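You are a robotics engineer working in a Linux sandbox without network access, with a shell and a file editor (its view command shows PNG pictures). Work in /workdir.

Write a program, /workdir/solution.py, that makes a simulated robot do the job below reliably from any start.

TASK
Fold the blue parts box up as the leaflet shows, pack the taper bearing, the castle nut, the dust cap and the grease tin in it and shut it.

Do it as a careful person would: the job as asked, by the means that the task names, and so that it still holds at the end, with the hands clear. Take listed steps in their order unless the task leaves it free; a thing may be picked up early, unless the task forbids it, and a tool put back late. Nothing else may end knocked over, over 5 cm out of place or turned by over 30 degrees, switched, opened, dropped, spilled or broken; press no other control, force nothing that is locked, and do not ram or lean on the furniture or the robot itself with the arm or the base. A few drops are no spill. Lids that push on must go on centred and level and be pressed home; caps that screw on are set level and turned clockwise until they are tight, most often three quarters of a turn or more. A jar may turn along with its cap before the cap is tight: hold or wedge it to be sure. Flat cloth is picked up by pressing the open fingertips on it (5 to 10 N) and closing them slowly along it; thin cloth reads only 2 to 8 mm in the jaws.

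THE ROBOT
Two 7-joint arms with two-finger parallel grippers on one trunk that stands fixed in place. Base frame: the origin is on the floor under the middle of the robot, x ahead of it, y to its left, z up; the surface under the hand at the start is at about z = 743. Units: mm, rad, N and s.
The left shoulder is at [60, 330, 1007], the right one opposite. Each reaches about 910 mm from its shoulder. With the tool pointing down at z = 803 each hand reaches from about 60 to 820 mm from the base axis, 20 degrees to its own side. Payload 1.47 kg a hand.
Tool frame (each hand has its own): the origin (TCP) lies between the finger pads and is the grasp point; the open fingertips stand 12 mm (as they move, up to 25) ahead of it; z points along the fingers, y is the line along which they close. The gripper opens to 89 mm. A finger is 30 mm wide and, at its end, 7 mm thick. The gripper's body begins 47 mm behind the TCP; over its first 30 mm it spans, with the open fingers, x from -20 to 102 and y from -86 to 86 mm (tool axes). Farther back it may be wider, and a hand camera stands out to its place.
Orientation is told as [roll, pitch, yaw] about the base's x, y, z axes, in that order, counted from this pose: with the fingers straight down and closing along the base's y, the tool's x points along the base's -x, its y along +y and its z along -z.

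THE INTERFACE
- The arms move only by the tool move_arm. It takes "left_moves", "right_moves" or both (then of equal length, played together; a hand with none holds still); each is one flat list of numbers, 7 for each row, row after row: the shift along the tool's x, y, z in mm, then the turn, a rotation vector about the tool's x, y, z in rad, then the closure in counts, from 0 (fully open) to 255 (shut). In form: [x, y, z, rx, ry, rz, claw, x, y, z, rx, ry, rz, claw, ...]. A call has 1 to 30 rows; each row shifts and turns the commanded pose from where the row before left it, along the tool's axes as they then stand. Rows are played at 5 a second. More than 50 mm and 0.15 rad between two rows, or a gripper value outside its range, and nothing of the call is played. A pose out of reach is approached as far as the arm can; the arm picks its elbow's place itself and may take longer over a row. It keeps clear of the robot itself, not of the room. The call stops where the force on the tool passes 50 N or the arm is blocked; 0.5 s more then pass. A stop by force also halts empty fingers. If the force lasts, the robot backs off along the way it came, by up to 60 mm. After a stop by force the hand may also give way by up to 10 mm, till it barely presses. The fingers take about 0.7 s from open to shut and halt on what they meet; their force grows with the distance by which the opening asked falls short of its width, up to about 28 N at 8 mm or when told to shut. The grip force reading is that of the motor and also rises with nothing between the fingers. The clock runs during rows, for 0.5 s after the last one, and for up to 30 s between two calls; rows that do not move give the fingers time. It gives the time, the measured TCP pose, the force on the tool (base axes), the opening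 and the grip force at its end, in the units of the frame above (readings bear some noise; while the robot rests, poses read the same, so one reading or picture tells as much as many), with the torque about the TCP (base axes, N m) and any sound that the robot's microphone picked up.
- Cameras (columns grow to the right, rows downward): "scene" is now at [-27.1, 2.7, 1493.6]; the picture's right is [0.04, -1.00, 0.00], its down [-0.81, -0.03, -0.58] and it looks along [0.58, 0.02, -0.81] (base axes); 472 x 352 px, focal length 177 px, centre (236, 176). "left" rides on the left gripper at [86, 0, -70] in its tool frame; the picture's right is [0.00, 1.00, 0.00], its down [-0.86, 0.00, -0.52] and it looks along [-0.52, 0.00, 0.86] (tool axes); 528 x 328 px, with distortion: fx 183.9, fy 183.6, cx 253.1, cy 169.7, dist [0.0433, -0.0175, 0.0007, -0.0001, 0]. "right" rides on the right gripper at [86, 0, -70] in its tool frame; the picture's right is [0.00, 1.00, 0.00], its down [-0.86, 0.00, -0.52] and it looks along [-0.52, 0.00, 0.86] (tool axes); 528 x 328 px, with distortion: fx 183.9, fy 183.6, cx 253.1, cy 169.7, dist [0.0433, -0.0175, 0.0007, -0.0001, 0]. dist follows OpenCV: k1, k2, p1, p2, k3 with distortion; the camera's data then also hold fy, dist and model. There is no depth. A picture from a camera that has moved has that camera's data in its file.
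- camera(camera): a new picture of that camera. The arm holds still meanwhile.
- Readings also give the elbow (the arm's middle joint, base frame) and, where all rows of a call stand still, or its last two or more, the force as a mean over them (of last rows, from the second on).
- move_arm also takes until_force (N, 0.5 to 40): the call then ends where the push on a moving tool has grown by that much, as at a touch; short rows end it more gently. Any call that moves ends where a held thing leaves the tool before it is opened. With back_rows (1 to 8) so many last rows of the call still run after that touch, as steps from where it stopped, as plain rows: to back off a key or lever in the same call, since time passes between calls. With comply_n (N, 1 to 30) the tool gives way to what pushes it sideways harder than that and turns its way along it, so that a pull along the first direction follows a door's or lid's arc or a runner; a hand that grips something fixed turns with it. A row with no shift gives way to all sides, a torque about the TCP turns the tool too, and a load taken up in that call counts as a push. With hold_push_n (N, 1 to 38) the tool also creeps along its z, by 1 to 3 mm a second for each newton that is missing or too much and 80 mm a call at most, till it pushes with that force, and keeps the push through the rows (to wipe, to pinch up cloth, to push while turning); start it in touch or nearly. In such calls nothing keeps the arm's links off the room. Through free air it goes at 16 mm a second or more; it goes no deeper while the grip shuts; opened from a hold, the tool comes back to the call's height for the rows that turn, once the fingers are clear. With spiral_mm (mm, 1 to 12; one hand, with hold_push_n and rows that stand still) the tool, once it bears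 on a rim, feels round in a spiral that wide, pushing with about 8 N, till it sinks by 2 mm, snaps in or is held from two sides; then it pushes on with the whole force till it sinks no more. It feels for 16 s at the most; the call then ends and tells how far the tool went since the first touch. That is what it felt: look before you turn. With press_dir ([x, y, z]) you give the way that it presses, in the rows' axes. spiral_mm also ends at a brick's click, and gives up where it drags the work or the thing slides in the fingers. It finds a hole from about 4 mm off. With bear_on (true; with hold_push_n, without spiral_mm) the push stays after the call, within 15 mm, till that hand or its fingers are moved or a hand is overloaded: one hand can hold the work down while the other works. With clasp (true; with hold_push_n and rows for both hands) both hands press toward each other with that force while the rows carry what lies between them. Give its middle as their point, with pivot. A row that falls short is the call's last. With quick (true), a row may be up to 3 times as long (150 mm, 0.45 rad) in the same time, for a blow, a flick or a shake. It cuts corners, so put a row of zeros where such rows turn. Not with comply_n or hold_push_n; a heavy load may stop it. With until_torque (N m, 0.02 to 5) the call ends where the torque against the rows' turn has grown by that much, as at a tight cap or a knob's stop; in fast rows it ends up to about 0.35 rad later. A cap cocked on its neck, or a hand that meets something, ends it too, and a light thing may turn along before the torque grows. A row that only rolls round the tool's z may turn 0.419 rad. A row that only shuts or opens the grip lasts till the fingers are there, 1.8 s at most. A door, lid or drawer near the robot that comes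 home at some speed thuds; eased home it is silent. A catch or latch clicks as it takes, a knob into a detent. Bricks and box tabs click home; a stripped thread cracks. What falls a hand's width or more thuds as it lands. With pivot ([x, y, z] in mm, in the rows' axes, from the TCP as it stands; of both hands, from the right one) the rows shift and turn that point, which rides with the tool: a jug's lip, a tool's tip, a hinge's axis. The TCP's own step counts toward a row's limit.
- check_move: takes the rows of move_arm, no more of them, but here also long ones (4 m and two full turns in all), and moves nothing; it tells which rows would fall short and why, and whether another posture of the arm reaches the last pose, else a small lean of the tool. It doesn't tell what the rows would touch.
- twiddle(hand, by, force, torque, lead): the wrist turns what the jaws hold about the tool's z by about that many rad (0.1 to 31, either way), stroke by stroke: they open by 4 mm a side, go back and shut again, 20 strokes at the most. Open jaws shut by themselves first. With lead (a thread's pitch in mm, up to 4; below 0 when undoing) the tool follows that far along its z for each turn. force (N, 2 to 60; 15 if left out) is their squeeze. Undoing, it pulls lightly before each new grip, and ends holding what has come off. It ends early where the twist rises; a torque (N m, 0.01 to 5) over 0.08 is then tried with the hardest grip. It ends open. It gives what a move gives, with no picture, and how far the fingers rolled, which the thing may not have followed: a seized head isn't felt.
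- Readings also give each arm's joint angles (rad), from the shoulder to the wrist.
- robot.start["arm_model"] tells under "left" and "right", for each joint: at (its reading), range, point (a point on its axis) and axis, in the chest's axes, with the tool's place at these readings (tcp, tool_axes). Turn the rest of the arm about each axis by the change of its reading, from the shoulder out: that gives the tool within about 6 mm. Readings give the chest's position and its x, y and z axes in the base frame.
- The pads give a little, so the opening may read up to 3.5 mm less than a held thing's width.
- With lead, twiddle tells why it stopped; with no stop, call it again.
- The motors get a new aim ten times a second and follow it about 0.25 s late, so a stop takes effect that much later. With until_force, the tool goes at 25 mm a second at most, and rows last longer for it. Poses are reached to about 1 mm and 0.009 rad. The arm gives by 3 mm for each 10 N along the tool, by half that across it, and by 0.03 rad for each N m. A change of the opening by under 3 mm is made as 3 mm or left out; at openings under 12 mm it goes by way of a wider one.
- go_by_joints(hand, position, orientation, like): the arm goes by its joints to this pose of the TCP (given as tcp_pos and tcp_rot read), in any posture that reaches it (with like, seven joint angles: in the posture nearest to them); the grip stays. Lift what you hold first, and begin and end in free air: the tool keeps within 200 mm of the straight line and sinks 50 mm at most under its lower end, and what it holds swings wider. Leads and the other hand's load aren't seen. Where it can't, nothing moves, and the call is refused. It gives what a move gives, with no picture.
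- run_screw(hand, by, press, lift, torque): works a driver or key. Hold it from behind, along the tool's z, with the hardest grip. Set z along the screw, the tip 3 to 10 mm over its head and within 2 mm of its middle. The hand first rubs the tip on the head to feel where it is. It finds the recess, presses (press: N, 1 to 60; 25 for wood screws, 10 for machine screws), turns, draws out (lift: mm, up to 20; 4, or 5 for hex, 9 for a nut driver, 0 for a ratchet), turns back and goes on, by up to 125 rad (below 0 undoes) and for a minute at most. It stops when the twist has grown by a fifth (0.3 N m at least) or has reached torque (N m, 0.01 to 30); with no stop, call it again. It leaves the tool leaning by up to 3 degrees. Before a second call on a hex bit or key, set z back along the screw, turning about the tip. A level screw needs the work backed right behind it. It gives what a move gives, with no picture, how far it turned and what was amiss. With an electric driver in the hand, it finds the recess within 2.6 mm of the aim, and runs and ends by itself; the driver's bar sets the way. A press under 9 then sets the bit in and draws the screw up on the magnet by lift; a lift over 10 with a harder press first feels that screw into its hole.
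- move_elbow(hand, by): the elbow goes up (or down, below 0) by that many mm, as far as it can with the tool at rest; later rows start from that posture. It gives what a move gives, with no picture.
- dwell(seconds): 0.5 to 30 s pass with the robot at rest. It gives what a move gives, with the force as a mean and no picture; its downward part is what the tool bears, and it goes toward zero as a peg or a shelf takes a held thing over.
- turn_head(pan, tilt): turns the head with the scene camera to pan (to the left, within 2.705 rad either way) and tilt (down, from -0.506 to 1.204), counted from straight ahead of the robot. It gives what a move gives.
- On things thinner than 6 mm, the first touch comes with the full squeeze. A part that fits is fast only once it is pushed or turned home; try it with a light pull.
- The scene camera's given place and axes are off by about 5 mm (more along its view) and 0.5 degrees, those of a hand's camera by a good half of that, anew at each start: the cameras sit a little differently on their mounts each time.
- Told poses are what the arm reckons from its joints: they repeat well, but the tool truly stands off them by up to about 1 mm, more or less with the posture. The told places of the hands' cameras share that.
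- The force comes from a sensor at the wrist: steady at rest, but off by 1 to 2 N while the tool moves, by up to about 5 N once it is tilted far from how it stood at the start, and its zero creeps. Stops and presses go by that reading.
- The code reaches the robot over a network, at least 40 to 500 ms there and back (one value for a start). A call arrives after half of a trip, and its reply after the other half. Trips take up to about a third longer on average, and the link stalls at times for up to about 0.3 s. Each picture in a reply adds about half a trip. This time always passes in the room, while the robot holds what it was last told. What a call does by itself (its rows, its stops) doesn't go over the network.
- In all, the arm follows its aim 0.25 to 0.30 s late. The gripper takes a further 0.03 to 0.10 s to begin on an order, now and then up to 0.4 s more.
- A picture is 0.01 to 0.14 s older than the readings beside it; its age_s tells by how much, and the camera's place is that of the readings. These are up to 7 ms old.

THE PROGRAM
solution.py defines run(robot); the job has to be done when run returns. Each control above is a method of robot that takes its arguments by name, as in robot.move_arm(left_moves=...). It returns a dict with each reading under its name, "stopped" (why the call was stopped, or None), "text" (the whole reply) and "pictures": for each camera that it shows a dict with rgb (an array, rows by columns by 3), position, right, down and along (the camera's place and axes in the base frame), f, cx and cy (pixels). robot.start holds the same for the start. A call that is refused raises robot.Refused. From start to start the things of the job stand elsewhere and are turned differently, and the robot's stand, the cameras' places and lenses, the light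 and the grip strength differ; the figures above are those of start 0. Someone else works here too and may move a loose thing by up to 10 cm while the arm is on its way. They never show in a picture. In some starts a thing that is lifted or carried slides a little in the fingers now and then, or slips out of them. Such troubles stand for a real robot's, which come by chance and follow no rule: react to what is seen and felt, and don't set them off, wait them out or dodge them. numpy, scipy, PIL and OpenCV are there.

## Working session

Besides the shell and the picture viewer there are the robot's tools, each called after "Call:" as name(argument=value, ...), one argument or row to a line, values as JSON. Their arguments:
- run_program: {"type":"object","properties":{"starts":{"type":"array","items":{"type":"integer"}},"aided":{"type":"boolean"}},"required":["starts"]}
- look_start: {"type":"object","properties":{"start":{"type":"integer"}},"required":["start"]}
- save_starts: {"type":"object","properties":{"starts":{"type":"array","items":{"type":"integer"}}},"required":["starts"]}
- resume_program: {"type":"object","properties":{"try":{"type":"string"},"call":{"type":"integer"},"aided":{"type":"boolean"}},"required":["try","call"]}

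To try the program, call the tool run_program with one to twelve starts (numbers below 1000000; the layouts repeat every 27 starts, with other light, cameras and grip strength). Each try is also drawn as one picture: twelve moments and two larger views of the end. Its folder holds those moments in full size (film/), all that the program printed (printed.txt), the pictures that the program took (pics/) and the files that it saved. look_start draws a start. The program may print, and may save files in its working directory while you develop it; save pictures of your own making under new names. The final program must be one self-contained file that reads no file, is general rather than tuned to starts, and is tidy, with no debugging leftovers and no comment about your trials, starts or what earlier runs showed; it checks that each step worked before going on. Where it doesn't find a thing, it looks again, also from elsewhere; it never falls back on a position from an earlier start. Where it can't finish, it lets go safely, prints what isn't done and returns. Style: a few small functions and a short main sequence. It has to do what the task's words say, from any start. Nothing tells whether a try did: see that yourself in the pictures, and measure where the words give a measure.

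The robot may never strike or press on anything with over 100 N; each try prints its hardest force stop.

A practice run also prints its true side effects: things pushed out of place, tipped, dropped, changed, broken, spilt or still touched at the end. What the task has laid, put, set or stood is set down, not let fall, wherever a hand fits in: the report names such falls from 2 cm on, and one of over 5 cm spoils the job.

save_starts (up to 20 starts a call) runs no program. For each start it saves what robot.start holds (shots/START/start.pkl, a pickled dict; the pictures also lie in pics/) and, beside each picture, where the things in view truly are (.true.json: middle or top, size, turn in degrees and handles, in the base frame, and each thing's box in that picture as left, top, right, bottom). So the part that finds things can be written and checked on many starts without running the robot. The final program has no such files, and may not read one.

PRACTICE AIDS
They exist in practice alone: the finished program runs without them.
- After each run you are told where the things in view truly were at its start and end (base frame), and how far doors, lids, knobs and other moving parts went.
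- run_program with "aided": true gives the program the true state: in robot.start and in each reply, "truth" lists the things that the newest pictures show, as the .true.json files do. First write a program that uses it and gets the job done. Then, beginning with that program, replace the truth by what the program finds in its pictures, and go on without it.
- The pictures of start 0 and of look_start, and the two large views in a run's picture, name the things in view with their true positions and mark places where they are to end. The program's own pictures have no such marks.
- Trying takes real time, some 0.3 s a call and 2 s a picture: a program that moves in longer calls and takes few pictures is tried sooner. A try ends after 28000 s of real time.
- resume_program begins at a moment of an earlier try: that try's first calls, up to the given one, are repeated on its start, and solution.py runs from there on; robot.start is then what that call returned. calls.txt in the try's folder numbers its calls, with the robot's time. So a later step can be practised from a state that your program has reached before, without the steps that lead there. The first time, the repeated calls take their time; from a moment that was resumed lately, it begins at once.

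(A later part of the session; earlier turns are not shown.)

Call:
run_program(
  starts=[10,1,2,5,12,19,20,26,36,43,52,49],
  aided=true,
)

```text
start 10: the program ran to its end; ended at 14 s after 7 calls; force stops 0; side effects: none; picture: runs/040_start10/film.png
truly, at the start (base frame, mm): blue parts box middle [457.0, -6.0, 741.0], turned -82.0 degrees; taper bearing middle [395.0, 199.0, 748.0], turned 149.0 degrees; blue parts box inside top [459.0, -6.0, 743.0], turned -82.0 degrees; castle nut middle [522.0, 265.0, 748.0], turned -80.0 degrees; dust cap middle [546.0, -264.0, 749.0], turned 8.0 degrees; grease tin middle [637.0, -224.0, 749.0], turned 71.0 degrees; blue parts box right front ear middle [381.0, -147.0, 741.0], turned to -0.0 degrees (shut 90.0, open 0.0); blue parts box right side middle [476.0, -133.0, 741.0], turned to 0.0 degrees (shut 90.0, open 0.0); blue parts box right back ear middle [567.0, -119.0, 741.0], turned to 0.0 degrees (shut 90.0, open 0.0); blue parts box front wall middle [365.0, -20.0, 741.0], turned to -0.0 degrees (shut 90.0, open 0.0); blue parts box wall top middle [340.0, -23.0, 741.0], turned to -0.0 degrees (shut 90.0, open 0.0); blue parts box inner wall middle [316.0, -27.0, 741.0], turned to 0.0 degrees (shut 90.0, open 0.0); blue parts box left side middle [438.0, 121.0, 741.0], turned to 0.0 degrees (shut 90.0, open 0.0); blue parts box back wall middle [549.0, 8.0, 741.0], turned to -0.0 degrees (shut 90.0, open 0.0); blue parts box left front ear middle [344.0, 107.0, 741.0], turned to -0.0 degrees (shut 90.0, open 0.0); blue parts box left back ear middle [530.0, 134.0, 741.0], turned to 0.0 degrees (shut 90.0, open 0.0)
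truly, at the end (base frame, mm): blue parts box middle [457.0, -6.0, 741.0], turned -82.0 degrees; taper bearing middle [395.0, 199.0, 748.0], turned 149.0 degrees; blue parts box inside top [459.0, -6.0, 743.0], turned -82.0 degrees; castle nut middle [522.0, 265.0, 748.0], turned -80.0 degrees; dust cap middle [546.0, -264.0, 749.0], turned 8.0 degrees; grease tin middle [637.0, -224.0, 749.0], turned 71.0 degrees; blue parts box right front ear middle [381.0, -147.0, 741.0], turned to -0.0 degrees (shut 90.0, open 0.0); blue parts box right side middle [476.0, -133.0, 741.0], turned to 0.0 degrees (shut 90.0, open 0.0); blue parts box left side middle [438.0, 121.0, 741.0], turned to 0.0 degrees (shut 90.0, open 0.0); blue parts box left back ear middle [530.0, 134.0, 741.0], turned to 0.0 degrees (shut 90.0, open 0.0)
truly, parts that move: blue parts box right front ear turns from 90 (shut) to 0 (open) degrees: -0 at the start, -0 to -0 on the way, -0 at the end; blue parts box right side turns from 90 (shut) to 0 (open) degrees: 0 at the start, 0 to 0 on the way, 0 at the end; blue parts box right back ear turns from 90 (shut) to 0 (open) degrees: 0 at the start, 0 to 0 on the way, 0 at the end; blue parts box front wall turns from 90 (shut) to 0 (open) degrees: -0 at the start, -0 to -0 on the way, -0 at the end; blue parts box wall top turns from 90 (shut) to 0 (open) degrees: -0 at the start, -0 to -0 on the way, -0 at the end; blue parts box inner wall turns from 90 (shut) to 0 (open) degrees: 0 at the start, 0 to 0 on the way, 0 at the end; blue parts box left side turns from 90 (shut) to 0 (open) degrees: 0 at the start, 0 to 0 on the way, 0 at the end; blue parts box back wall turns from 90 (shut) to 0 (open) degrees: -0 at the start, -0 to -0 on the way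, -0 at the end
[array([-192.,  421.,  326.]), array([177., 428., 264.])]
12.8 9.02439832687378 1799026452.0451672
[ -1.49378773  -4.88922243 -19.65038458] [-0.534 -0.314  0.188  2.131  0.063  1.318  1.201]

start 1: the program ran to its end; ended at 10 s after 7 calls; force stops 0; side effects: none; picture: runs/040_start1/film.png
truly, at the start (base frame, mm): blue parts box middle [558.0, 178.0, 749.0], turned -79.0 degrees; taper bearing middle [534.0, 422.0, 756.0], turned -64.0 degrees; blue parts box inside top [560.0, 178.0, 751.0], turned -79.0 degrees; castle nut middle [640.0, 377.0, 757.0], turned -16.0 degrees; dust cap middle [652.0, -98.0, 757.0], turned -64.0 degrees; grease tin middle [760.0, -42.0, 757.0], turned 175.0 degrees; blue parts box right front ear middle [488.0, 35.0, 749.0], turned to -0.0 degrees (shut 90.0, open 0.0); blue parts box right side middle [581.0, 52.0, 749.0], turned to 0.0 degrees (shut 90.0, open 0.0); blue parts box left side middle [534.0, 304.0, 749.0], turned to 0.0 degrees (shut 90.0, open 0.0); blue parts box left front ear middle [441.0, 286.0, 749.0], turned to -0.0 degrees (shut 90.0, open 0.0); blue parts box inner wall middle [418.0, 152.0, 749.0], turned to 0.0 degrees (shut 90.0, open 0.0); blue parts box wall top middle [442.0, 156.0, 749.0], turned to -0.0 degrees (shut 90.0, open 0.0); blue parts box front wall middle [466.0, 161.0, 749.0], turned to -0.0 degrees (shut 90.0, open 0.0); blue parts box left back ear middle [626.0, 321.0, 749.0], turned to 0.0 degrees (shut 90.0, open 0.0); blue parts box right back ear middle [672.0, 69.0, 749.0], turned to 0.0 degrees (shut 90.0, open 0.0); leaflet middle [767.0, 584.0, 881.0], turned -78.0 degrees
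truly, at the end (base frame, mm): blue parts box middle [558.0, 178.0, 749.0], turned -79.0 degrees; taper bearing middle [534.0, 422.0, 756.0], turned -64.0 degrees; blue parts box inside top [560.0, 178.0, 751.0], turned -79.0 degrees; castle nut middle [640.0, 377.0, 757.0], turned -16.0 degrees; dust cap middle [652.0, -98.0, 757.0], turned -64.0 degrees; grease tin middle [760.0, -42.0, 757.0], turned 175.0 degrees; blue parts box left front ear middle [441.0, 286.0, 749.0], turned to -0.0 degrees (shut 90.0, open 0.0); blue parts box left side middle [534.0, 304.0, 749.0], turned to 0.0 degrees (shut 90.0, open 0.0); blue parts box left back ear middle [626.0, 321.0, 749.0], turned to 0.0 degrees (shut 90.0, open 0.0); blue parts box front wall middle [466.0, 161.0, 749.0], turned to -0.0 degrees (shut 90.0, open 0.0); leaflet middle [767.0, 584.0, 881.0], turned -78.0 degrees; blue parts box wall top middle [442.0, 156.0, 749.0], turned to -0.0 degrees (shut 90.0, open 0.0); blue parts box inner wall middle [418.0, 152.0, 749.0], turned to 0.0 degrees (shut 90.0, open 0.0); blue parts box left lid wing middle [717.0, 328.0, 749.0], turned to 0.0 degrees (shut 90.0, open 0.0); blue parts box back wall middle [650.0, 195.0, 749.0], turned to -0.0 degrees (shut 90.0, open 0.0)
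truly, parts that move: blue parts box right front ear turns from 90 (shut) to 0 (open) degrees: -0 at the start, -0 to -0 on the way, -0 at the end; blue parts box right side turns from 90 (shut) to 0 (open) degrees: 0 at the start, 0 to 0 on the way, 0 at the end; blue parts box left side turns from 90 (shut) to 0 (open) degrees: 0 at the start, 0 to 0 on the way, 0 at the end; blue parts box left front ear turns from 90 (shut) to 0 (open) degrees: -0 at the start, -0 to -0 on the way, -0 at the end; blue parts box inner wall turns from 90 (shut) to 0 (open) degrees: 0 at the start, 0 to 0 on the way, 0 at the end; blue parts box wall top turns from 90 (shut) to 0 (open) degrees: -0 at the start, -0 to -0 on the way, -0 at the end; blue parts box front wall turns from 90 (shut) to 0 (open) degrees: -0 at the start, -0 to -0 on the way, -0 at the end; blue parts box left back ear turns from 90 (shut) to 0 (open) degrees: 0 at the start, 0 to 0 on the way, 0 at the end
[array([-456.,  470.,  272.]), array([ 76., 456., 235.])]
9.7 6.479002475738525 1799026464.0666077
[ -1.49184295  -4.86784946 -19.6449298 ] [-0.518 -0.311  0.175  2.128  0.058  1.321  1.204]

start 2: the program ran to its end; ended at 12 s after 7 calls; force stops 0; side effects: none; picture: runs/040_start2/film.png
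truly, at the start (base frame, mm): blue parts box middle [585.0, -35.0, 745.0], turned -129.0 degrees; taper bearing middle [653.0, 172.0, 751.0], turned -28.0 degrees; blue parts box inside top [587.0, -36.0, 746.0], turned -129.0 degrees; castle nut middle [631.0, 254.0, 752.0], turned -111.0 degrees; dust cap middle [686.0, -326.0, 753.0], turned 88.0 degrees; grease tin middle [498.0, -248.0, 752.0], turned 50.0 degrees; blue parts box inner wall middle [475.0, 55.0, 745.0], turned to 0.0 degrees (shut 90.0, open 0.0); blue parts box wall top middle [494.0, 39.0, 745.0], turned to -0.0 degrees (shut 90.0, open 0.0); blue parts box front wall middle [513.0, 24.0, 745.0], turned to -0.0 degrees (shut 90.0, open 0.0); blue parts box left front ear middle [592.0, 124.0, 745.0], turned to -0.0 degrees (shut 90.0, open 0.0); blue parts box right front ear middle [431.0, -74.0, 745.0], turned to -0.0 degrees (shut 90.0, open 0.0); blue parts box right side middle [505.0, -135.0, 745.0], turned to 0.0 degrees (shut 90.0, open 0.0); blue parts box left side middle [666.0, 64.0, 745.0], turned to 0.0 degrees (shut 90.0, open 0.0); blue parts box right back ear middle [576.0, -193.0, 745.0], turned to 0.0 degrees (shut 90.0, open 0.0); blue parts box right lid wing middle [654.0, -243.0, 745.0], turned to 0.0 degrees (shut 90.0, open 0.0); blue parts box back wall middle [658.0, -94.0, 745.0], turned to -0.0 degrees (shut 90.0, open 0.0)
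truly, at the end (base frame, mm): blue parts box middle [585.0, -35.0, 745.0], turned -129.0 degrees; taper bearing middle [653.0, 172.0, 751.0], turned -28.0 degrees; blue parts box inside top [587.0, -36.0, 746.0], turned -129.0 degrees; castle nut middle [631.0, 254.0, 752.0], turned -111.0 degrees; dust cap middle [686.0, -326.0, 753.0], turned 88.0 degrees; grease tin middle [498.0, -248.0, 752.0], turned 50.0 degrees; blue parts box right back ear middle [576.0, -193.0, 745.0], turned to 0.0 degrees (shut 90.0, open 0.0); blue parts box right lid wing middle [654.0, -243.0, 745.0], turned to 0.0 degrees (shut 90.0, open 0.0); blue parts box right side middle [505.0, -135.0, 745.0], turned to 0.0 degrees (shut 90.0, open 0.0)
truly, parts that move: blue parts box inner wall turns from 90 (shut) to 0 (open) degrees: 0 at the start, 0 to 0 on the way, 0 at the end; blue parts box wall top turns from 90 (shut) to 0 (open) degrees: -0 at the start, -0 to -0 on the way, -0 at the end; blue parts box front wall turns from 90 (shut) to 0 (open) degrees: -0 at the start, -0 to -0 on the way, -0 at the end; blue parts box left front ear turns from 90 (shut) to 0 (open) degrees: -0 at the start, -0 to -0 on the way, -0 at the end; blue parts box right front ear turns from 90 (shut) to 0 (open) degrees: -0 at the start, -0 to -0 on the way, -0 at the end; blue parts box right side turns from 90 (shut) to 0 (open) degrees: 0 at the start, 0 to 0 on the way, 0 at the end; blue parts box left side turns from 90 (shut) to 0 (open) degrees: 0 at the start, 0 to 0 on the way, 0 at the end; blue parts box right back ear turns from 90 (shut) to 0 (open) degrees: 0 at the start, 0 to 0 on the way, 0 at the end
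[array([-132.,  443.,  248.]), array([188., 423., 311.])]
12.1 7.624486684799194 1799026450.6450036
[ -1.49662206  -4.88393509 -19.70181556] [-0.518 -0.314  0.175  2.131  0.058  1.316  1.204]

start 5: the program ran to its end; ended at 13 s after 7 calls; force stops 0; side effects: none; picture: runs/040_start5/film.png
truly, at the start (base frame, mm): blue parts box middle [549.0, 29.0, 747.0], turned 116.0 degrees; taper bearing middle [475.0, 227.0, 754.0], turned 130.0 degrees; blue parts box inside top [548.0, 29.0, 749.0], turned 116.0 degrees; castle nut middle [397.0, 179.0, 755.0], turned -57.0 degrees; dust cap middle [635.0, -215.0, 755.0], turned 58.0 degrees; grease tin middle [749.0, -175.0, 755.0], turned 129.0 degrees; blue parts box left back ear middle [523.0, -126.0, 747.0], turned to 0.0 degrees (shut 90.0, open 0.0); blue parts box left side middle [606.0, -85.0, 747.0], turned to 0.0 degrees (shut 90.0, open 0.0); blue parts box left lid wing middle [437.0, -158.0, 747.0], turned to 0.0 degrees (shut 90.0, open 0.0); blue parts box right side middle [492.0, 144.0, 747.0], turned to 0.0 degrees (shut 90.0, open 0.0); blue parts box right back ear middle [409.0, 103.0, 747.0], turned to 0.0 degrees (shut 90.0, open 0.0); blue parts box right front ear middle [578.0, 186.0, 747.0], turned to 0.0 degrees (shut 90.0, open 0.0); blue parts box left front ear middle [691.0, -43.0, 747.0], turned to -0.0 degrees (shut 90.0, open 0.0); blue parts box right lid wing middle [332.0, 54.0, 747.0], turned to 0.0 degrees (shut 90.0, open 0.0); blue parts box back wall middle [466.0, -12.0, 747.0], turned to -0.0 degrees (shut 90.0, open 0.0); blue parts box lid middle [387.0, -51.0, 747.0], turned to -0.0 degrees (shut 90.0, open 0.0)
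truly, at the end (base frame, mm): blue parts box middle [549.0, 29.0, 747.0], turned 116.0 degrees; taper bearing middle [475.0, 227.0, 754.0], turned 130.0 degrees; blue parts box inside top [548.0, 29.0, 749.0], turned 116.0 degrees; castle nut middle [397.0, 179.0, 755.0], turned -57.0 degrees; dust cap middle [635.0, -215.0, 755.0], turned 58.0 degrees; grease tin middle [749.0, -175.0, 755.0], turned 129.0 degrees; leaflet middle [763.0, 421.0, 879.0], turned -78.0 degrees; blue parts box left lid wing middle [437.0, -158.0, 747.0], turned to 0.0 degrees (shut 90.0, open 0.0); blue parts box right front ear middle [578.0, 186.0, 747.0], turned to 0.0 degrees (shut 90.0, open 0.0); blue parts box right side middle [492.0, 144.0, 747.0], turned to 0.0 degrees (shut 90.0, open 0.0); blue parts box left back ear middle [523.0, -126.0, 747.0], turned to 0.0 degrees (shut 90.0, open 0.0)
truly, parts that move: blue parts box left back ear turns from 90 (shut) to 0 (open) degrees: 0 at the start, 0 to 0 on the way, 0 at the end; blue parts box left side turns from 90 (shut) to 0 (open) degrees: 0 at the start, 0 to 0 on the way, 0 at the end; blue parts box left lid wing turns from 90 (shut) to 0 (open) degrees: 0 at the start, 0 to 0 on the way, 0 at the end; blue parts box right side turns from 90 (shut) to 0 (open) degrees: 0 at the start, 0 to 0 on the way, 0 at the end; blue parts box right back ear turns from 90 (shut) to 0 (open) degrees: 0 at the start, 0 to 0 on the way, 0 at the end; blue parts box right front ear turns from 90 (shut) to 0 (open) degrees: 0 at the start, 0 to 0 on the way, 0 at the end; blue parts box left front ear turns from 90 (shut) to 0 (open) degrees: -0 at the start, -0 to -0 on the way, -0 at the end; blue parts box right lid wing turns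 from 90 (shut) to 0 (open) degrees: 0 at the start, 0 to 0 on the way, 0 at the end
[array([-202.,  452.,  295.]), array([250., 577., 237.])]
12.7 8.392170190811157 1799026464.496291
[ -1.47601243  -4.86478445 -19.57276244] [-0.552 -0.314  0.204  2.128  0.068  1.323  1.196]

start 12: the program ran to its end; ended at 10 s after 7 calls; force stops 0; side effects: none; picture: runs/040_start12/film.png
truly, at the start (base frame, mm): blue parts box middle [473.0, -176.0, 751.0], turned -91.0 degrees; taper bearing middle [493.0, 88.0, 757.0], turned -37.0 degrees; blue parts box inside top [474.0, -176.0, 752.0], turned -91.0 degrees; castle nut middle [664.0, 45.0, 758.0], turned 115.0 degrees; dust cap middle [600.0, -386.0, 759.0], turned 14.0 degrees; grease tin middle [378.0, -446.0, 758.0], turned -49.0 degrees; blue parts box left side middle [474.0, -47.0, 751.0], turned to 0.0 degrees (shut 90.0, open 0.0); blue parts box left front ear middle [379.0, -46.0, 751.0], turned to -0.0 degrees (shut 90.0, open 0.0); blue parts box left back ear middle [567.0, -49.0, 751.0], turned to 0.0 degrees (shut 90.0, open 0.0); blue parts box right front ear middle [375.0, -302.0, 751.0], turned to -0.0 degrees (shut 90.0, open 0.0); blue parts box left lid wing middle [658.0, -60.0, 751.0], turned to 0.0 degrees (shut 90.0, open 0.0); blue parts box right side middle [471.0, -304.0, 751.0], turned to 0.0 degrees (shut 90.0, open 0.0); blue parts box front wall middle [379.0, -174.0, 751.0], turned to -0.0 degrees (shut 90.0, open 0.0); blue parts box wall top middle [354.0, -174.0, 751.0], turned to -0.0 degrees (shut 90.0, open 0.0); blue parts box back wall middle [566.0, -177.0, 751.0], turned to -0.0 degrees (shut 90.0, open 0.0); blue parts box inner wall middle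 [330.0, -174.0, 751.0], turned to 0.0 degrees (shut 90.0, open 0.0)
truly, at the end (base frame, mm): blue parts box middle [473.0, -176.0, 751.0], turned -91.0 degrees; taper bearing middle [493.0, 88.0, 757.0], turned -37.0 degrees; blue parts box inside top [474.0, -176.0, 752.0], turned -91.0 degrees; castle nut middle [664.0, 45.0, 758.0], turned 115.0 degrees; dust cap middle [600.0, -386.0, 759.0], turned 14.0 degrees; grease tin middle [378.0, -446.0, 758.0], turned -49.0 degrees; blue parts box right side middle [471.0, -304.0, 751.0], turned to 0.0 degrees (shut 90.0, open 0.0); blue parts box right front ear middle [375.0, -302.0, 751.0], turned to -0.0 degrees (shut 90.0, open 0.0); blue parts box right back ear middle [563.0, -305.0, 751.0], turned to 0.0 degrees (shut 90.0, open 0.0); blue parts box right lid wing middle [655.0, -296.0, 751.0], turned to 0.0 degrees (shut 90.0, open 0.0); blue parts box front wall middle [379.0, -174.0, 751.0], turned to -0.0 degrees (shut 90.0, open 0.0); blue parts box wall top middle [354.0, -174.0, 751.0], turned to -0.0 degrees (shut 90.0, open 0.0); blue parts box inner wall middle [330.0, -174.0, 751.0], turned to 0.0 degrees (shut 90.0, open 0.0); blue parts box back wall middle [566.0, -177.0, 751.0], turned to -0.0 degrees (shut 90.0, open 0.0)
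truly, parts that move: blue parts box left side turns from 90 (shut) to 0 (open) degrees: 0 at the start, 0 to 0 on the way, 0 at the end; blue parts box left front ear turns from 90 (shut) to 0 (open) degrees: -0 at the start, -0 to -0 on the way, -0 at the end; blue parts box left back ear turns from 90 (shut) to 0 (open) degrees: 0 at the start, 0 to 0 on the way, 0 at the end; blue parts box right front ear turns from 90 (shut) to 0 (open) degrees: -0 at the start, -0 to -0 on the way, -0 at the end; blue parts box left lid wing turns from 90 (shut) to 0 (open) degrees: 0 at the start, 0 to 0 on the way, 0 at the end; blue parts box right side turns from 90 (shut) to 0 (open) degrees: 0 at the start, 0 to 0 on the way, 0 at the end; blue parts box front wall turns from 90 (shut) to 0 (open) degrees: -0 at the start, -0 to -0 on the way, -0 at the end; blue parts box wall top turns from 90 (shut) to 0 (open) degrees: -0 at the start, -0 to -0 on the way, -0 at the end
[array([-50., 460., 235.]), array([379., 377., 311.])]
10.1 6.459227800369263 1799026476.829563
[ -1.4827417   -4.88431494 -19.56679211] [-0.552 -0.311  0.206  2.128  0.066  1.321  1.197]

start 19: the program ran to its end; ended at 10 s after 7 calls; force stops 0; side effects: none; picture: runs/040_start19/film.png
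truly, at the start (base frame, mm): blue parts box middle [488.0, 148.0, 750.0], turned -90.0 degrees; taper bearing middle [361.0, 448.0, 756.0], turned -39.0 degrees; blue parts box inside top [490.0, 148.0, 751.0], turned -90.0 degrees; castle nut middle [531.0, 531.0, 757.0], turned 180.0 degrees; dust cap middle [460.0, -60.0, 757.0], turned -21.0 degrees; grease tin middle [592.0, -121.0, 757.0], turned -97.0 degrees; blue parts box right side middle [489.0, 20.0, 750.0], turned to 0.0 degrees (shut 90.0, open 0.0); blue parts box left side middle [487.0, 276.0, 750.0], turned to 0.0 degrees (shut 90.0, open 0.0); blue parts box right front ear middle [393.0, 20.0, 750.0], turned to -0.0 degrees (shut 90.0, open 0.0); blue parts box left back ear middle [580.0, 276.0, 750.0], turned to 0.0 degrees (shut 90.0, open 0.0); blue parts box right back ear middle [581.0, 21.0, 750.0], turned to 0.0 degrees (shut 90.0, open 0.0); blue parts box left front ear middle [392.0, 276.0, 750.0], turned to -0.0 degrees (shut 90.0, open 0.0); blue parts box front wall middle [395.0, 148.0, 750.0], turned to -0.0 degrees (shut 90.0, open 0.0); blue parts box wall top middle [370.0, 148.0, 750.0], turned to -0.0 degrees (shut 90.0, open 0.0); blue parts box inner wall middle [346.0, 147.0, 750.0], turned to 0.0 degrees (shut 90.0, open 0.0); blue parts box back wall middle [581.0, 149.0, 750.0], turned to -0.0 degrees (shut 90.0, open 0.0)
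truly, at the end (base frame, mm): blue parts box middle [488.0, 148.0, 750.0], turned -90.0 degrees; taper bearing middle [361.0, 448.0, 756.0], turned -39.0 degrees; blue parts box inside top [490.0, 148.0, 751.0], turned -90.0 degrees; castle nut middle [531.0, 531.0, 757.0], turned 180.0 degrees; dust cap middle [460.0, -60.0, 757.0], turned -21.0 degrees; grease tin middle [592.0, -121.0, 757.0], turned -97.0 degrees; blue parts box left front ear middle [392.0, 276.0, 750.0], turned to -0.0 degrees (shut 90.0, open 0.0); blue parts box left side middle [487.0, 276.0, 750.0], turned to 0.0 degrees (shut 90.0, open 0.0); blue parts box left back ear middle [580.0, 276.0, 750.0], turned to 0.0 degrees (shut 90.0, open 0.0); leaflet middle [738.0, 587.0, 881.0], turned -84.0 degrees; blue parts box left lid wing middle [672.0, 267.0, 750.0], turned to 0.0 degrees (shut 90.0, open 0.0); blue parts box front wall middle [395.0, 148.0, 750.0], turned to -0.0 degrees (shut 90.0, open 0.0); blue parts box wall top middle [370.0, 148.0, 750.0], turned to -0.0 degrees (shut 90.0, open 0.0); blue parts box inner wall middle [346.0, 147.0, 750.0], turned to 0.0 degrees (shut 90.0, open 0.0); blue parts box back wall middle [581.0, 149.0, 750.0], turned to -0.0 degrees (shut 90.0, open 0.0)
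truly, parts that move: blue parts box right side turns from 90 (shut) to 0 (open) degrees: 0 at the start, 0 to 0 on the way, 0 at the end; blue parts box left side turns from 90 (shut) to 0 (open) degrees: 0 at the start, 0 to 0 on the way, 0 at the end; blue parts box right front ear turns from 90 (shut) to 0 (open) degrees: -0 at the start, -0 to -0 on the way, -0 at the end; blue parts box left back ear turns from 90 (shut) to 0 (open) degrees: 0 at the start, 0 to 0 on the way, 0 at the end; blue parts box right back ear turns from 90 (shut) to 0 (open) degrees: 0 at the start, 0 to 0 on the way, 0 at the end; blue parts box left front ear turns from 90 (shut) to 0 (open) degrees: -0 at the start, -0 to -0 on the way, -0 at the end; blue parts box front wall turns from 90 (shut) to 0 (open) degrees: -0 at the start, -0 to -0 on the way, -0 at the end; blue parts box wall top turns from 90 (shut) to 0 (open) degrees: -0 at the start, -0 to -0 on the way, -0 at the end
[array([-404.,  491.,  271.]), array([-13., 462., 292.])]
9.8 6.411123037338257 1799026463.8516548
[ -1.49808224  -4.87403511 -19.59789205] [-0.524 -0.307  0.18   2.126  0.059  1.323  1.206]

start 20: the program ran to its end; ended at 13 s after 7 calls; force stops 0; side effects: none; picture: runs/040_start20/film.png
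truly, at the start (base frame, mm): blue parts box middle [584.0, -159.0, 736.0], turned -94.0 degrees; taper bearing middle [786.0, 18.0, 742.0], turned -111.0 degrees; blue parts box inside top [586.0, -159.0, 737.0], turned -94.0 degrees; castle nut middle [589.0, 116.0, 743.0], turned -113.0 degrees; dust cap middle [547.0, -401.0, 743.0], turned -9.0 degrees; grease tin middle [416.0, -367.0, 743.0], turned 155.0 degrees; blue parts box left front ear middle [498.0, -25.0, 736.0], turned to -0.0 degrees (shut 90.0, open 0.0); blue parts box left side middle [593.0, -31.0, 736.0], turned to 0.0 degrees (shut 90.0, open 0.0); blue parts box right front ear middle [481.0, -281.0, 736.0], turned to -0.0 degrees (shut 90.0, open 0.0); blue parts box inner wall middle [442.0, -150.0, 736.0], turned to -0.0 degrees (shut 90.0, open 0.0); blue parts box wall top middle [466.0, -151.0, 736.0], turned to -0.0 degrees (shut 90.0, open 0.0); blue parts box front wall middle [491.0, -153.0, 736.0], turned to -0.0 degrees (shut 90.0, open 0.0); blue parts box right side middle [576.0, -287.0, 736.0], turned to 0.0 degrees (shut 90.0, open 0.0); blue parts box left back ear middle [685.0, -38.0, 736.0], turned to 0.0 degrees (shut 90.0, open 0.0); blue parts box right back ear middle [668.0, -293.0, 736.0], turned to 0.0 degrees (shut 90.0, open 0.0); blue parts box back wall middle [677.0, -165.0, 736.0], turned to -0.0 degrees (shut 90.0, open 0.0)
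truly, at the end (base frame, mm): blue parts box middle [584.0, -159.0, 736.0], turned -94.0 degrees; taper bearing middle [786.0, 18.0, 742.0], turned -111.0 degrees; blue parts box inside top [586.0, -159.0, 737.0], turned -94.0 degrees; castle nut middle [589.0, 116.0, 743.0], turned -113.0 degrees; dust cap middle [547.0, -401.0, 743.0], turned -9.0 degrees; grease tin middle [416.0, -367.0, 743.0], turned 155.0 degrees; blue parts box right front ear middle [481.0, -281.0, 736.0], turned to -0.0 degrees (shut 90.0, open 0.0); blue parts box right side middle [576.0, -287.0, 736.0], turned to 0.0 degrees (shut 90.0, open 0.0); blue parts box right back ear middle [668.0, -293.0, 736.0], turned to 0.0 degrees (shut 90.0, open 0.0); blue parts box inner wall middle [442.0, -150.0, 736.0], turned to -0.0 degrees (shut 90.0, open 0.0); blue parts box wall top middle [466.0, -151.0, 736.0], turned to -0.0 degrees (shut 90.0, open 0.0); blue parts box front wall middle [491.0, -153.0, 736.0], turned to -0.0 degrees (shut 90.0, open 0.0)
truly, parts that move: blue parts box left front ear turns from 90 (shut) to 0 (open) degrees: -0 at the start, -0 to -0 on the way, -0 at the end; blue parts box left side turns from 90 (shut) to 0 (open) degrees: 0 at the start, 0 to 0 on the way, 0 at the end; blue parts box right front ear turns from 90 (shut) to 0 (open) degrees: -0 at the start, -0 to -0 on the way, -0 at the end; blue parts box inner wall turns from 90 (shut) to 0 (open) degrees: -0 at the start, -0 to -0 on the way, -0 at the end; blue parts box wall top turns from 90 (shut) to 0 (open) degrees: -0 at the start, -0 to -0 on the way, -0 at the end; blue parts box front wall turns from 90 (shut) to 0 (open) degrees: -0 at the start, -0 to -0 on the way, -0 at the end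; blue parts box right side turns from 90 (shut) to 0 (open) degrees: 0 at the start, 0 to 0 on the way, 0 at the end; blue parts box left back ear turns from 90 (shut) to 0 (open) degrees: 0 at the start, 0 to 0 on the way, 0 at the end
[array([-24., 462., 236.]), array([399., 467., 258.])]
11.0 7.343786239624023 1799026479.4036982
[ -1.50311684  -4.87797937 -19.62938337] [-0.552 -0.316  0.202  2.131  0.065  1.318  1.194]

start 26: the program ran to its end; ended at 12 s after 7 calls; force stops 0; side effects: none; picture: runs/040_start26/film.png
truly, at the start (base frame, mm): blue parts box middle [450.0, -141.0, 741.0], turned -78.0 degrees; taper bearing middle [521.0, 229.0, 747.0], turned -34.0 degrees; blue parts box inside top [451.0, -141.0, 742.0], turned -78.0 degrees; castle nut middle [402.0, 100.0, 748.0], turned -23.0 degrees; dust cap middle [330.0, -363.0, 749.0], turned -2.0 degrees; grease tin middle [510.0, -358.0, 748.0], turned 27.0 degrees; blue parts box left back ear middle [513.0, 3.0, 741.0], turned to 0.0 degrees (shut 90.0, open 0.0); blue parts box left side middle [422.0, -16.0, 741.0], turned to 0.0 degrees (shut 90.0, open 0.0); blue parts box right side middle [477.0, -267.0, 741.0], turned to 0.0 degrees (shut 90.0, open 0.0); blue parts box right front ear middle [384.0, -287.0, 741.0], turned to -0.0 degrees (shut 90.0, open 0.0); blue parts box left lid wing middle [604.0, 13.0, 741.0], turned to 0.0 degrees (shut 90.0, open 0.0); blue parts box left front ear middle [329.0, -37.0, 741.0], turned to -0.0 degrees (shut 90.0, open 0.0); blue parts box right back ear middle [568.0, -246.0, 741.0], turned to 0.0 degrees (shut 90.0, open 0.0); blue parts box back wall middle [541.0, -121.0, 741.0], turned to -0.0 degrees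 (shut 90.0, open 0.0); blue parts box lid middle [627.0, -103.0, 741.0], turned to 0.0 degrees (shut 90.0, open 0.0); blue parts box right lid wing middle [655.0, -217.0, 741.0], turned to 0.0 degrees (shut 90.0, open 0.0)
truly, at the end (base frame, mm): blue parts box middle [450.0, -141.0, 741.0], turned -78.0 degrees; taper bearing middle [521.0, 229.0, 747.0], turned -34.0 degrees; blue parts box inside top [451.0, -141.0, 742.0], turned -78.0 degrees; castle nut middle [402.0, 100.0, 748.0], turned -23.0 degrees; dust cap middle [330.0, -363.0, 749.0], turned -2.0 degrees; grease tin middle [510.0, -358.0, 748.0], turned 27.0 degrees; blue parts box right front ear middle [384.0, -287.0, 741.0], turned to -0.0 degrees (shut 90.0, open 0.0); blue parts box right side middle [477.0, -267.0, 741.0], turned to 0.0 degrees (shut 90.0, open 0.0); blue parts box right back ear middle [568.0, -246.0, 741.0], turned to 0.0 degrees (shut 90.0, open 0.0); blue parts box front wall middle [359.0, -161.0, 741.0], turned to -0.0 degrees (shut 90.0, open 0.0); blue parts box wall top middle [334.0, -167.0, 741.0], turned to -0.0 degrees (shut 90.0, open 0.0); blue parts box inner wall middle [311.0, -172.0, 741.0], turned to 0.0 degrees (shut 90.0, open 0.0); blue parts box right lid wing middle [655.0, -217.0, 741.0], turned to 0.0 degrees (shut 90.0, open 0.0)
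truly, parts that move: blue parts box left back ear turns from 90 (shut) to 0 (open) degrees: 0 at the start, 0 to 0 on the way, 0 at the end; blue parts box left side turns from 90 (shut) to 0 (open) degrees: 0 at the start, 0 to 0 on the way, 0 at the end; blue parts box right side turns from 90 (shut) to 0 (open) degrees: 0 at the start, 0 to 0 on the way, 0 at the end; blue parts box right front ear turns from 90 (shut) to 0 (open) degrees: -0 at the start, -0 to -0 on the way, -0 at the end; blue parts box left lid wing turns from 90 (shut) to 0 (open) degrees: 0 at the start, 0 to 0 on the way, 0 at the end; blue parts box left front ear turns from 90 (shut) to 0 (open) degrees: -0 at the start, -0 to -0 on the way, -0 at the end; blue parts box right back ear turns from 90 (shut) to 0 (open) degrees: 0 at the start, 0 to 0 on the way, 0 at the end; blue parts box back wall turns from 90 (shut) to 0 (open) degrees: -0 at the start, -0 to -0 on the way, -0 at the end
[array([-83., 455., 262.]), array([438., 469., 231.])]
10.6 7.816498517990112 1799026465.283517
[ -1.49773447  -4.86646911 -19.61266247] [-0.536 -0.312  0.192  2.128  0.059  1.321  1.203]

start 36: the program ran to its end; ended at 12 s after 7 calls; force stops 0; side effects: none; picture: runs/040_start36/film.png
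truly, at the start (base frame, mm): blue parts box middle [524.0, 79.0, 750.0], turned -125.0 degrees; taper bearing middle [498.0, 340.0, 756.0], turned 8.0 degrees; blue parts box inside top [525.0, 78.0, 751.0], turned -125.0 degrees; castle nut middle [424.0, 319.0, 757.0], turned 132.0 degrees; dust cap middle [490.0, -136.0, 757.0], turned 162.0 degrees; grease tin middle [594.0, -256.0, 757.0], turned -133.0 degrees; blue parts box inner wall middle [407.0, 162.0, 750.0], turned to 0.0 degrees (shut 90.0, open 0.0); blue parts box wall top middle [427.0, 148.0, 750.0], turned to -0.0 degrees (shut 90.0, open 0.0); blue parts box front wall middle [448.0, 133.0, 750.0], turned to -0.0 degrees (shut 90.0, open 0.0); blue parts box left front ear middle [520.0, 239.0, 750.0], turned to -0.0 degrees (shut 90.0, open 0.0); blue parts box right side middle [449.0, -25.0, 750.0], turned to 0.0 degrees (shut 90.0, open 0.0); blue parts box right back ear middle [525.0, -79.0, 750.0], turned to 0.0 degrees (shut 90.0, open 0.0); blue parts box right front ear middle [372.0, 30.0, 750.0], turned to -0.0 degrees (shut 90.0, open 0.0); blue parts box right lid wing middle [605.0, -124.0, 750.0], turned to 0.0 degrees (shut 90.0, open 0.0); blue parts box left side middle [598.0, 183.0, 750.0], turned to 0.0 degrees (shut 90.0, open 0.0); blue parts box back wall middle [600.0, 25.0, 750.0], turned to -0.0 degrees (shut 90.0, open 0.0)
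truly, at the end (base frame, mm): blue parts box middle [524.0, 79.0, 750.0], turned -125.0 degrees; taper bearing middle [498.0, 340.0, 756.0], turned 8.0 degrees; blue parts box inside top [525.0, 78.0, 751.0], turned -125.0 degrees; castle nut middle [424.0, 319.0, 757.0], turned 132.0 degrees; dust cap middle [490.0, -136.0, 757.0], turned 162.0 degrees; grease tin middle [594.0, -256.0, 757.0], turned -133.0 degrees; blue parts box left front ear middle [520.0, 239.0, 750.0], turned to -0.0 degrees (shut 90.0, open 0.0); blue parts box inner wall middle [407.0, 162.0, 750.0], turned to 0.0 degrees (shut 90.0, open 0.0); blue parts box wall top middle [427.0, 148.0, 750.0], turned to -0.0 degrees (shut 90.0, open 0.0); blue parts box left side middle [598.0, 183.0, 750.0], turned to 0.0 degrees (shut 90.0, open 0.0); blue parts box front wall middle [448.0, 133.0, 750.0], turned to -0.0 degrees (shut 90.0, open 0.0)
truly, parts that move: blue parts box inner wall turns from 90 (shut) to 0 (open) degrees: 0 at the start, 0 to 0 on the way, 0 at the end; blue parts box wall top turns from 90 (shut) to 0 (open) degrees: -0 at the start, -0 to -0 on the way, -0 at the end; blue parts box front wall turns from 90 (shut) to 0 (open) degrees: -0 at the start, -0 to -0 on the way, -0 at the end; blue parts box left front ear turns from 90 (shut) to 0 (open) degrees: -0 at the start, -0 to -0 on the way, -0 at the end; blue parts box right side turns from 90 (shut) to 0 (open) degrees: 0 at the start, 0 to 0 on the way, 0 at the end; blue parts box right back ear turns from 90 (shut) to 0 (open) degrees: 0 at the start, 0 to 0 on the way, 0 at the end; blue parts box right front ear turns from 90 (shut) to 0 (open) degrees: -0 at the start, -0 to -0 on the way, -0 at the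 end; blue parts box right lid wing turns from 90 (shut) to 0 (open) degrees: 0 at the start, 0 to 0 on the way, 0 at the end
[array([-205.,  415.,  275.]), array([ 93., 453., 291.])]
11.9 8.288488388061523 1799026451.3128853
[ -1.49808036  -4.87276063 -19.67860419] [-0.517 -0.312  0.173  2.129  0.058  1.319  1.203]

start 43: the program ran to its end; ended at 14 s after 7 calls; force stops 0; side effects: none; picture: runs/040_start43/film.png
truly, at the start (base frame, mm): blue parts box middle [574.0, -78.0, 739.0], turned -119.0 degrees; taper bearing middle [604.0, 117.0, 745.0], turned -155.0 degrees; blue parts box inside top [576.0, -79.0, 740.0], turned -119.0 degrees; castle nut middle [500.0, 157.0, 746.0], turned -162.0 degrees; dust cap middle [467.0, -380.0, 747.0], turned 105.0 degrees; grease tin middle [691.0, -440.0, 746.0], turned -73.0 degrees; blue parts box left front ear middle [553.0, 80.0, 739.0], turned to -0.0 degrees (shut 90.0, open 0.0); blue parts box inner wall middle [450.0, -9.0, 739.0], turned to 0.0 degrees (shut 90.0, open 0.0); blue parts box wall top middle [471.0, -21.0, 739.0], turned to -0.0 degrees (shut 90.0, open 0.0); blue parts box front wall middle [493.0, -33.0, 739.0], turned to -0.0 degrees (shut 90.0, open 0.0); blue parts box right side middle [512.0, -190.0, 739.0], turned to 0.0 degrees (shut 90.0, open 0.0); blue parts box right back ear middle [593.0, -235.0, 739.0], turned to 0.0 degrees (shut 90.0, open 0.0); blue parts box right front ear middle [429.0, -144.0, 739.0], turned to -0.0 degrees (shut 90.0, open 0.0); blue parts box left side middle [637.0, 34.0, 739.0], turned to 0.0 degrees (shut 90.0, open 0.0); blue parts box right lid wing middle [677.0, -271.0, 739.0], turned to 0.0 degrees (shut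 90.0, open 0.0); blue parts box left back ear middle [717.0, -12.0, 739.0], turned to 0.0 degrees (shut 90.0, open 0.0)
truly, at the end (base frame, mm): blue parts box middle [574.0, -78.0, 739.0], turned -119.0 degrees; taper bearing middle [604.0, 117.0, 745.0], turned -155.0 degrees; blue parts box inside top [576.0, -79.0, 740.0], turned -119.0 degrees; castle nut middle [500.0, 157.0, 746.0], turned -162.0 degrees; dust cap middle [467.0, -380.0, 747.0], turned 105.0 degrees; grease tin middle [691.0, -440.0, 746.0], turned -73.0 degrees; blue parts box right back ear middle [593.0, -235.0, 739.0], turned to 0.0 degrees (shut 90.0, open 0.0); blue parts box right side middle [512.0, -190.0, 739.0], turned to 0.0 degrees (shut 90.0, open 0.0); blue parts box right lid wing middle [677.0, -271.0, 739.0], turned to 0.0 degrees (shut 90.0, open 0.0); blue parts box right front ear middle [429.0, -144.0, 739.0], turned to -0.0 degrees (shut 90.0, open 0.0)
truly, parts that move: blue parts box left front ear turns from 90 (shut) to 0 (open) degrees: -0 at the start, -0 to -0 on the way, -0 at the end; blue parts box inner wall turns from 90 (shut) to 0 (open) degrees: 0 at the start, 0 to 0 on the way, 0 at the end; blue parts box wall top turns from 90 (shut) to 0 (open) degrees: -0 at the start, -0 to -0 on the way, -0 at the end; blue parts box front wall turns from 90 (shut) to 0 (open) degrees: -0 at the start, -0 to -0 on the way, -0 at the end; blue parts box right side turns from 90 (shut) to 0 (open) degrees: 0 at the start, 0 to 0 on the way, 0 at the end; blue parts box right back ear turns from 90 (shut) to 0 (open) degrees: 0 at the start, 0 to 0 on the way, 0 at the end; blue parts box right front ear turns from 90 (shut) to 0 (open) degrees: -0 at the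 start, -0 to -0 on the way, -0 at the end; blue parts box left side turns from 90 (shut) to 0 (open) degrees: 0 at the start, 0 to 0 on the way, 0 at the end
[array([-101.,  452.,  250.]), array([319., 445., 257.])]
13.0 8.617297172546387 1799026480.9774003
[ -1.49530868  -4.86559914 -19.60089216] [-0.529 -0.309  0.183  2.126  0.061  1.323  1.203]

start 52: the program ran to its end; ended at 10 s after 7 calls; force stops 0; side effects: none; picture: runs/040_start52/film.png
truly, at the start (base frame, mm): blue parts box middle [600.0, 6.0, 751.0], turned -121.0 degrees; taper bearing middle [702.0, 266.0, 757.0], turned 110.0 degrees; blue parts box inside top [602.0, 5.0, 752.0], turned -121.0 degrees; castle nut middle [730.0, 170.0, 758.0], turned -32.0 degrees; dust cap middle [489.0, -210.0, 758.0], turned 165.0 degrees; grease tin middle [613.0, -286.0, 758.0], turned -89.0 degrees; blue parts box right front ear middle [453.0, -55.0, 751.0], turned to -0.0 degrees (shut 90.0, open 0.0); blue parts box right side middle [535.0, -104.0, 751.0], turned to 0.0 degrees (shut 90.0, open 0.0); blue parts box right back ear middle [614.0, -151.0, 751.0], turned to 0.0 degrees (shut 90.0, open 0.0); blue parts box front wall middle [520.0, 54.0, 751.0], turned to -0.0 degrees (shut 90.0, open 0.0); blue parts box wall top middle [499.0, 66.0, 751.0], turned to -0.0 degrees (shut 90.0, open 0.0); blue parts box right lid wing middle [698.0, -190.0, 751.0], turned to 0.0 degrees (shut 90.0, open 0.0); blue parts box inner wall middle [478.0, 79.0, 751.0], turned to 0.0 degrees (shut 90.0, open 0.0); blue parts box back wall middle [680.0, -42.0, 751.0], turned to -0.0 degrees (shut 90.0, open 0.0)
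truly, at the end (base frame, mm): blue parts box middle [600.0, 6.0, 751.0], turned -121.0 degrees; taper bearing middle [702.0, 266.0, 757.0], turned 110.0 degrees; blue parts box inside top [602.0, 5.0, 752.0], turned -121.0 degrees; castle nut middle [730.0, 170.0, 758.0], turned -32.0 degrees; dust cap middle [489.0, -210.0, 758.0], turned 165.0 degrees; grease tin middle [613.0, -286.0, 758.0], turned -89.0 degrees; blue parts box left front ear middle [584.0, 165.0, 751.0], turned to -0.0 degrees (shut 90.0, open 0.0)
truly, parts that move: blue parts box right front ear turns from 90 (shut) to 0 (open) degrees: -0 at the start, -0 to -0 on the way, -0 at the end; blue parts box right side turns from 90 (shut) to 0 (open) degrees: 0 at the start, 0 to 0 on the way, 0 at the end; blue parts box right back ear turns from 90 (shut) to 0 (open) degrees: 0 at the start, 0 to 0 on the way, 0 at the end; blue parts box front wall turns from 90 (shut) to 0 (open) degrees: -0 at the start, -0 to -0 on the way, -0 at the end; blue parts box wall top turns from 90 (shut) to 0 (open) degrees: -0 at the start, -0 to -0 on the way, -0 at the end; blue parts box right lid wing turns from 90 (shut) to 0 (open) degrees: 0 at the start, 0 to 0 on the way, 0 at the end; blue parts box inner wall turns from 90 (shut) to 0 (open) degrees: 0 at the start, 0 to 0 on the way, 0 at the end; blue parts box back wall turns from 90 (shut) to 0 (open) degrees: -0 at the start, -0 to -0 on the way, -0 at the end
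[array([-600.,  355.,  275.]), array([193., 421., 298.])]
9.6 6.421191930770874 1799026449.4381943
[ -1.50353769  -4.88144611 -19.66629536] [-0.531 -0.312  0.187  2.129  0.059  1.318  1.204]

start 49: the program ran to its end; ended at 15 s after 7 calls; force stops 0; side effects: none; picture: runs/040_start49/film.png
truly, at the start (base frame, mm): blue parts box middle [574.0, -116.0, 741.0], turned -126.0 degrees; taper bearing middle [424.0, 72.0, 748.0], turned -5.0 degrees; blue parts box inside top [575.0, -117.0, 743.0], turned -126.0 degrees; castle nut middle [602.0, 94.0, 749.0], turned -139.0 degrees; dust cap middle [377.0, -308.0, 749.0], turned -134.0 degrees; grease tin middle [541.0, -463.0, 749.0], turned 39.0 degrees; blue parts box left front ear middle [571.0, 43.0, 741.0], turned to -0.0 degrees (shut 90.0, open 0.0); blue parts box inner wall middle [458.0, -33.0, 741.0], turned to 0.0 degrees (shut 90.0, open 0.0); blue parts box wall top middle [478.0, -47.0, 741.0], turned to -0.0 degrees (shut 90.0, open 0.0); blue parts box front wall middle [498.0, -62.0, 741.0], turned to -0.0 degrees (shut 90.0, open 0.0); blue parts box left side middle [649.0, -12.0, 741.0], turned to 0.0 degrees (shut 90.0, open 0.0); blue parts box right back ear middle [574.0, -274.0, 741.0], turned to 0.0 degrees (shut 90.0, open 0.0); blue parts box right side middle [499.0, -220.0, 741.0], turned to 0.0 degrees (shut 90.0, open 0.0); blue parts box right lid wing middle [654.0, -319.0, 741.0], turned to 0.0 degrees (shut 90.0, open 0.0); blue parts box right front ear middle [422.0, -165.0, 741.0], turned to -0.0 degrees (shut 90.0, open 0.0); blue parts box left back ear middle [724.0, -66.0, 741.0], turned to 0.0 degrees (shut 90.0, open 0.0)
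truly, at the end (base frame, mm): blue parts box middle [574.0, -116.0, 741.0], turned -126.0 degrees; taper bearing middle [424.0, 72.0, 748.0], turned -5.0 degrees; blue parts box inside top [575.0, -117.0, 743.0], turned -126.0 degrees; castle nut middle [602.0, 94.0, 749.0], turned -139.0 degrees; dust cap middle [377.0, -308.0, 749.0], turned -134.0 degrees; grease tin middle [541.0, -463.0, 749.0], turned 39.0 degrees; blue parts box right back ear middle [574.0, -274.0, 741.0], turned to 0.0 degrees (shut 90.0, open 0.0); blue parts box right side middle [499.0, -220.0, 741.0], turned to 0.0 degrees (shut 90.0, open 0.0); blue parts box right lid wing middle [654.0, -319.0, 741.0], turned to 0.0 degrees (shut 90.0, open 0.0); blue parts box right front ear middle [422.0, -165.0, 741.0], turned to -0.0 degrees (shut 90.0, open 0.0)
truly, parts that move: blue parts box left front ear turns from 90 (shut) to 0 (open) degrees: -0 at the start, -0 to -0 on the way, -0 at the end; blue parts box inner wall turns from 90 (shut) to 0 (open) degrees: 0 at the start, 0 to 0 on the way, 0 at the end; blue parts box wall top turns from 90 (shut) to 0 (open) degrees: -0 at the start, -0 to -0 on the way, -0 at the end; blue parts box front wall turns from 90 (shut) to 0 (open) degrees: -0 at the start, -0 to -0 on the way, -0 at the end; blue parts box left side turns from 90 (shut) to 0 (open) degrees: 0 at the start, 0 to 0 on the way, 0 at the end; blue parts box right back ear turns from 90 (shut) to 0 (open) degrees: 0 at the start, 0 to 0 on the way, 0 at the end; blue parts box right side turns from 90 (shut) to 0 (open) degrees: 0 at the start, 0 to 0 on the way, 0 at the end; blue parts box right lid wing turns from 90 (shut) to 0 (open) degrees: 0 at the start, 0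 to 0 on the way, 0 at the end
[array([-101.,  499.,  283.]), array([382., 465., 308.])]
13.1 8.338826894760132 1799026480.3833911
[ -1.51015086  -4.85529425 -19.62451207] [-0.517 -0.309  0.176  2.126  0.052  1.323  1.208]
```

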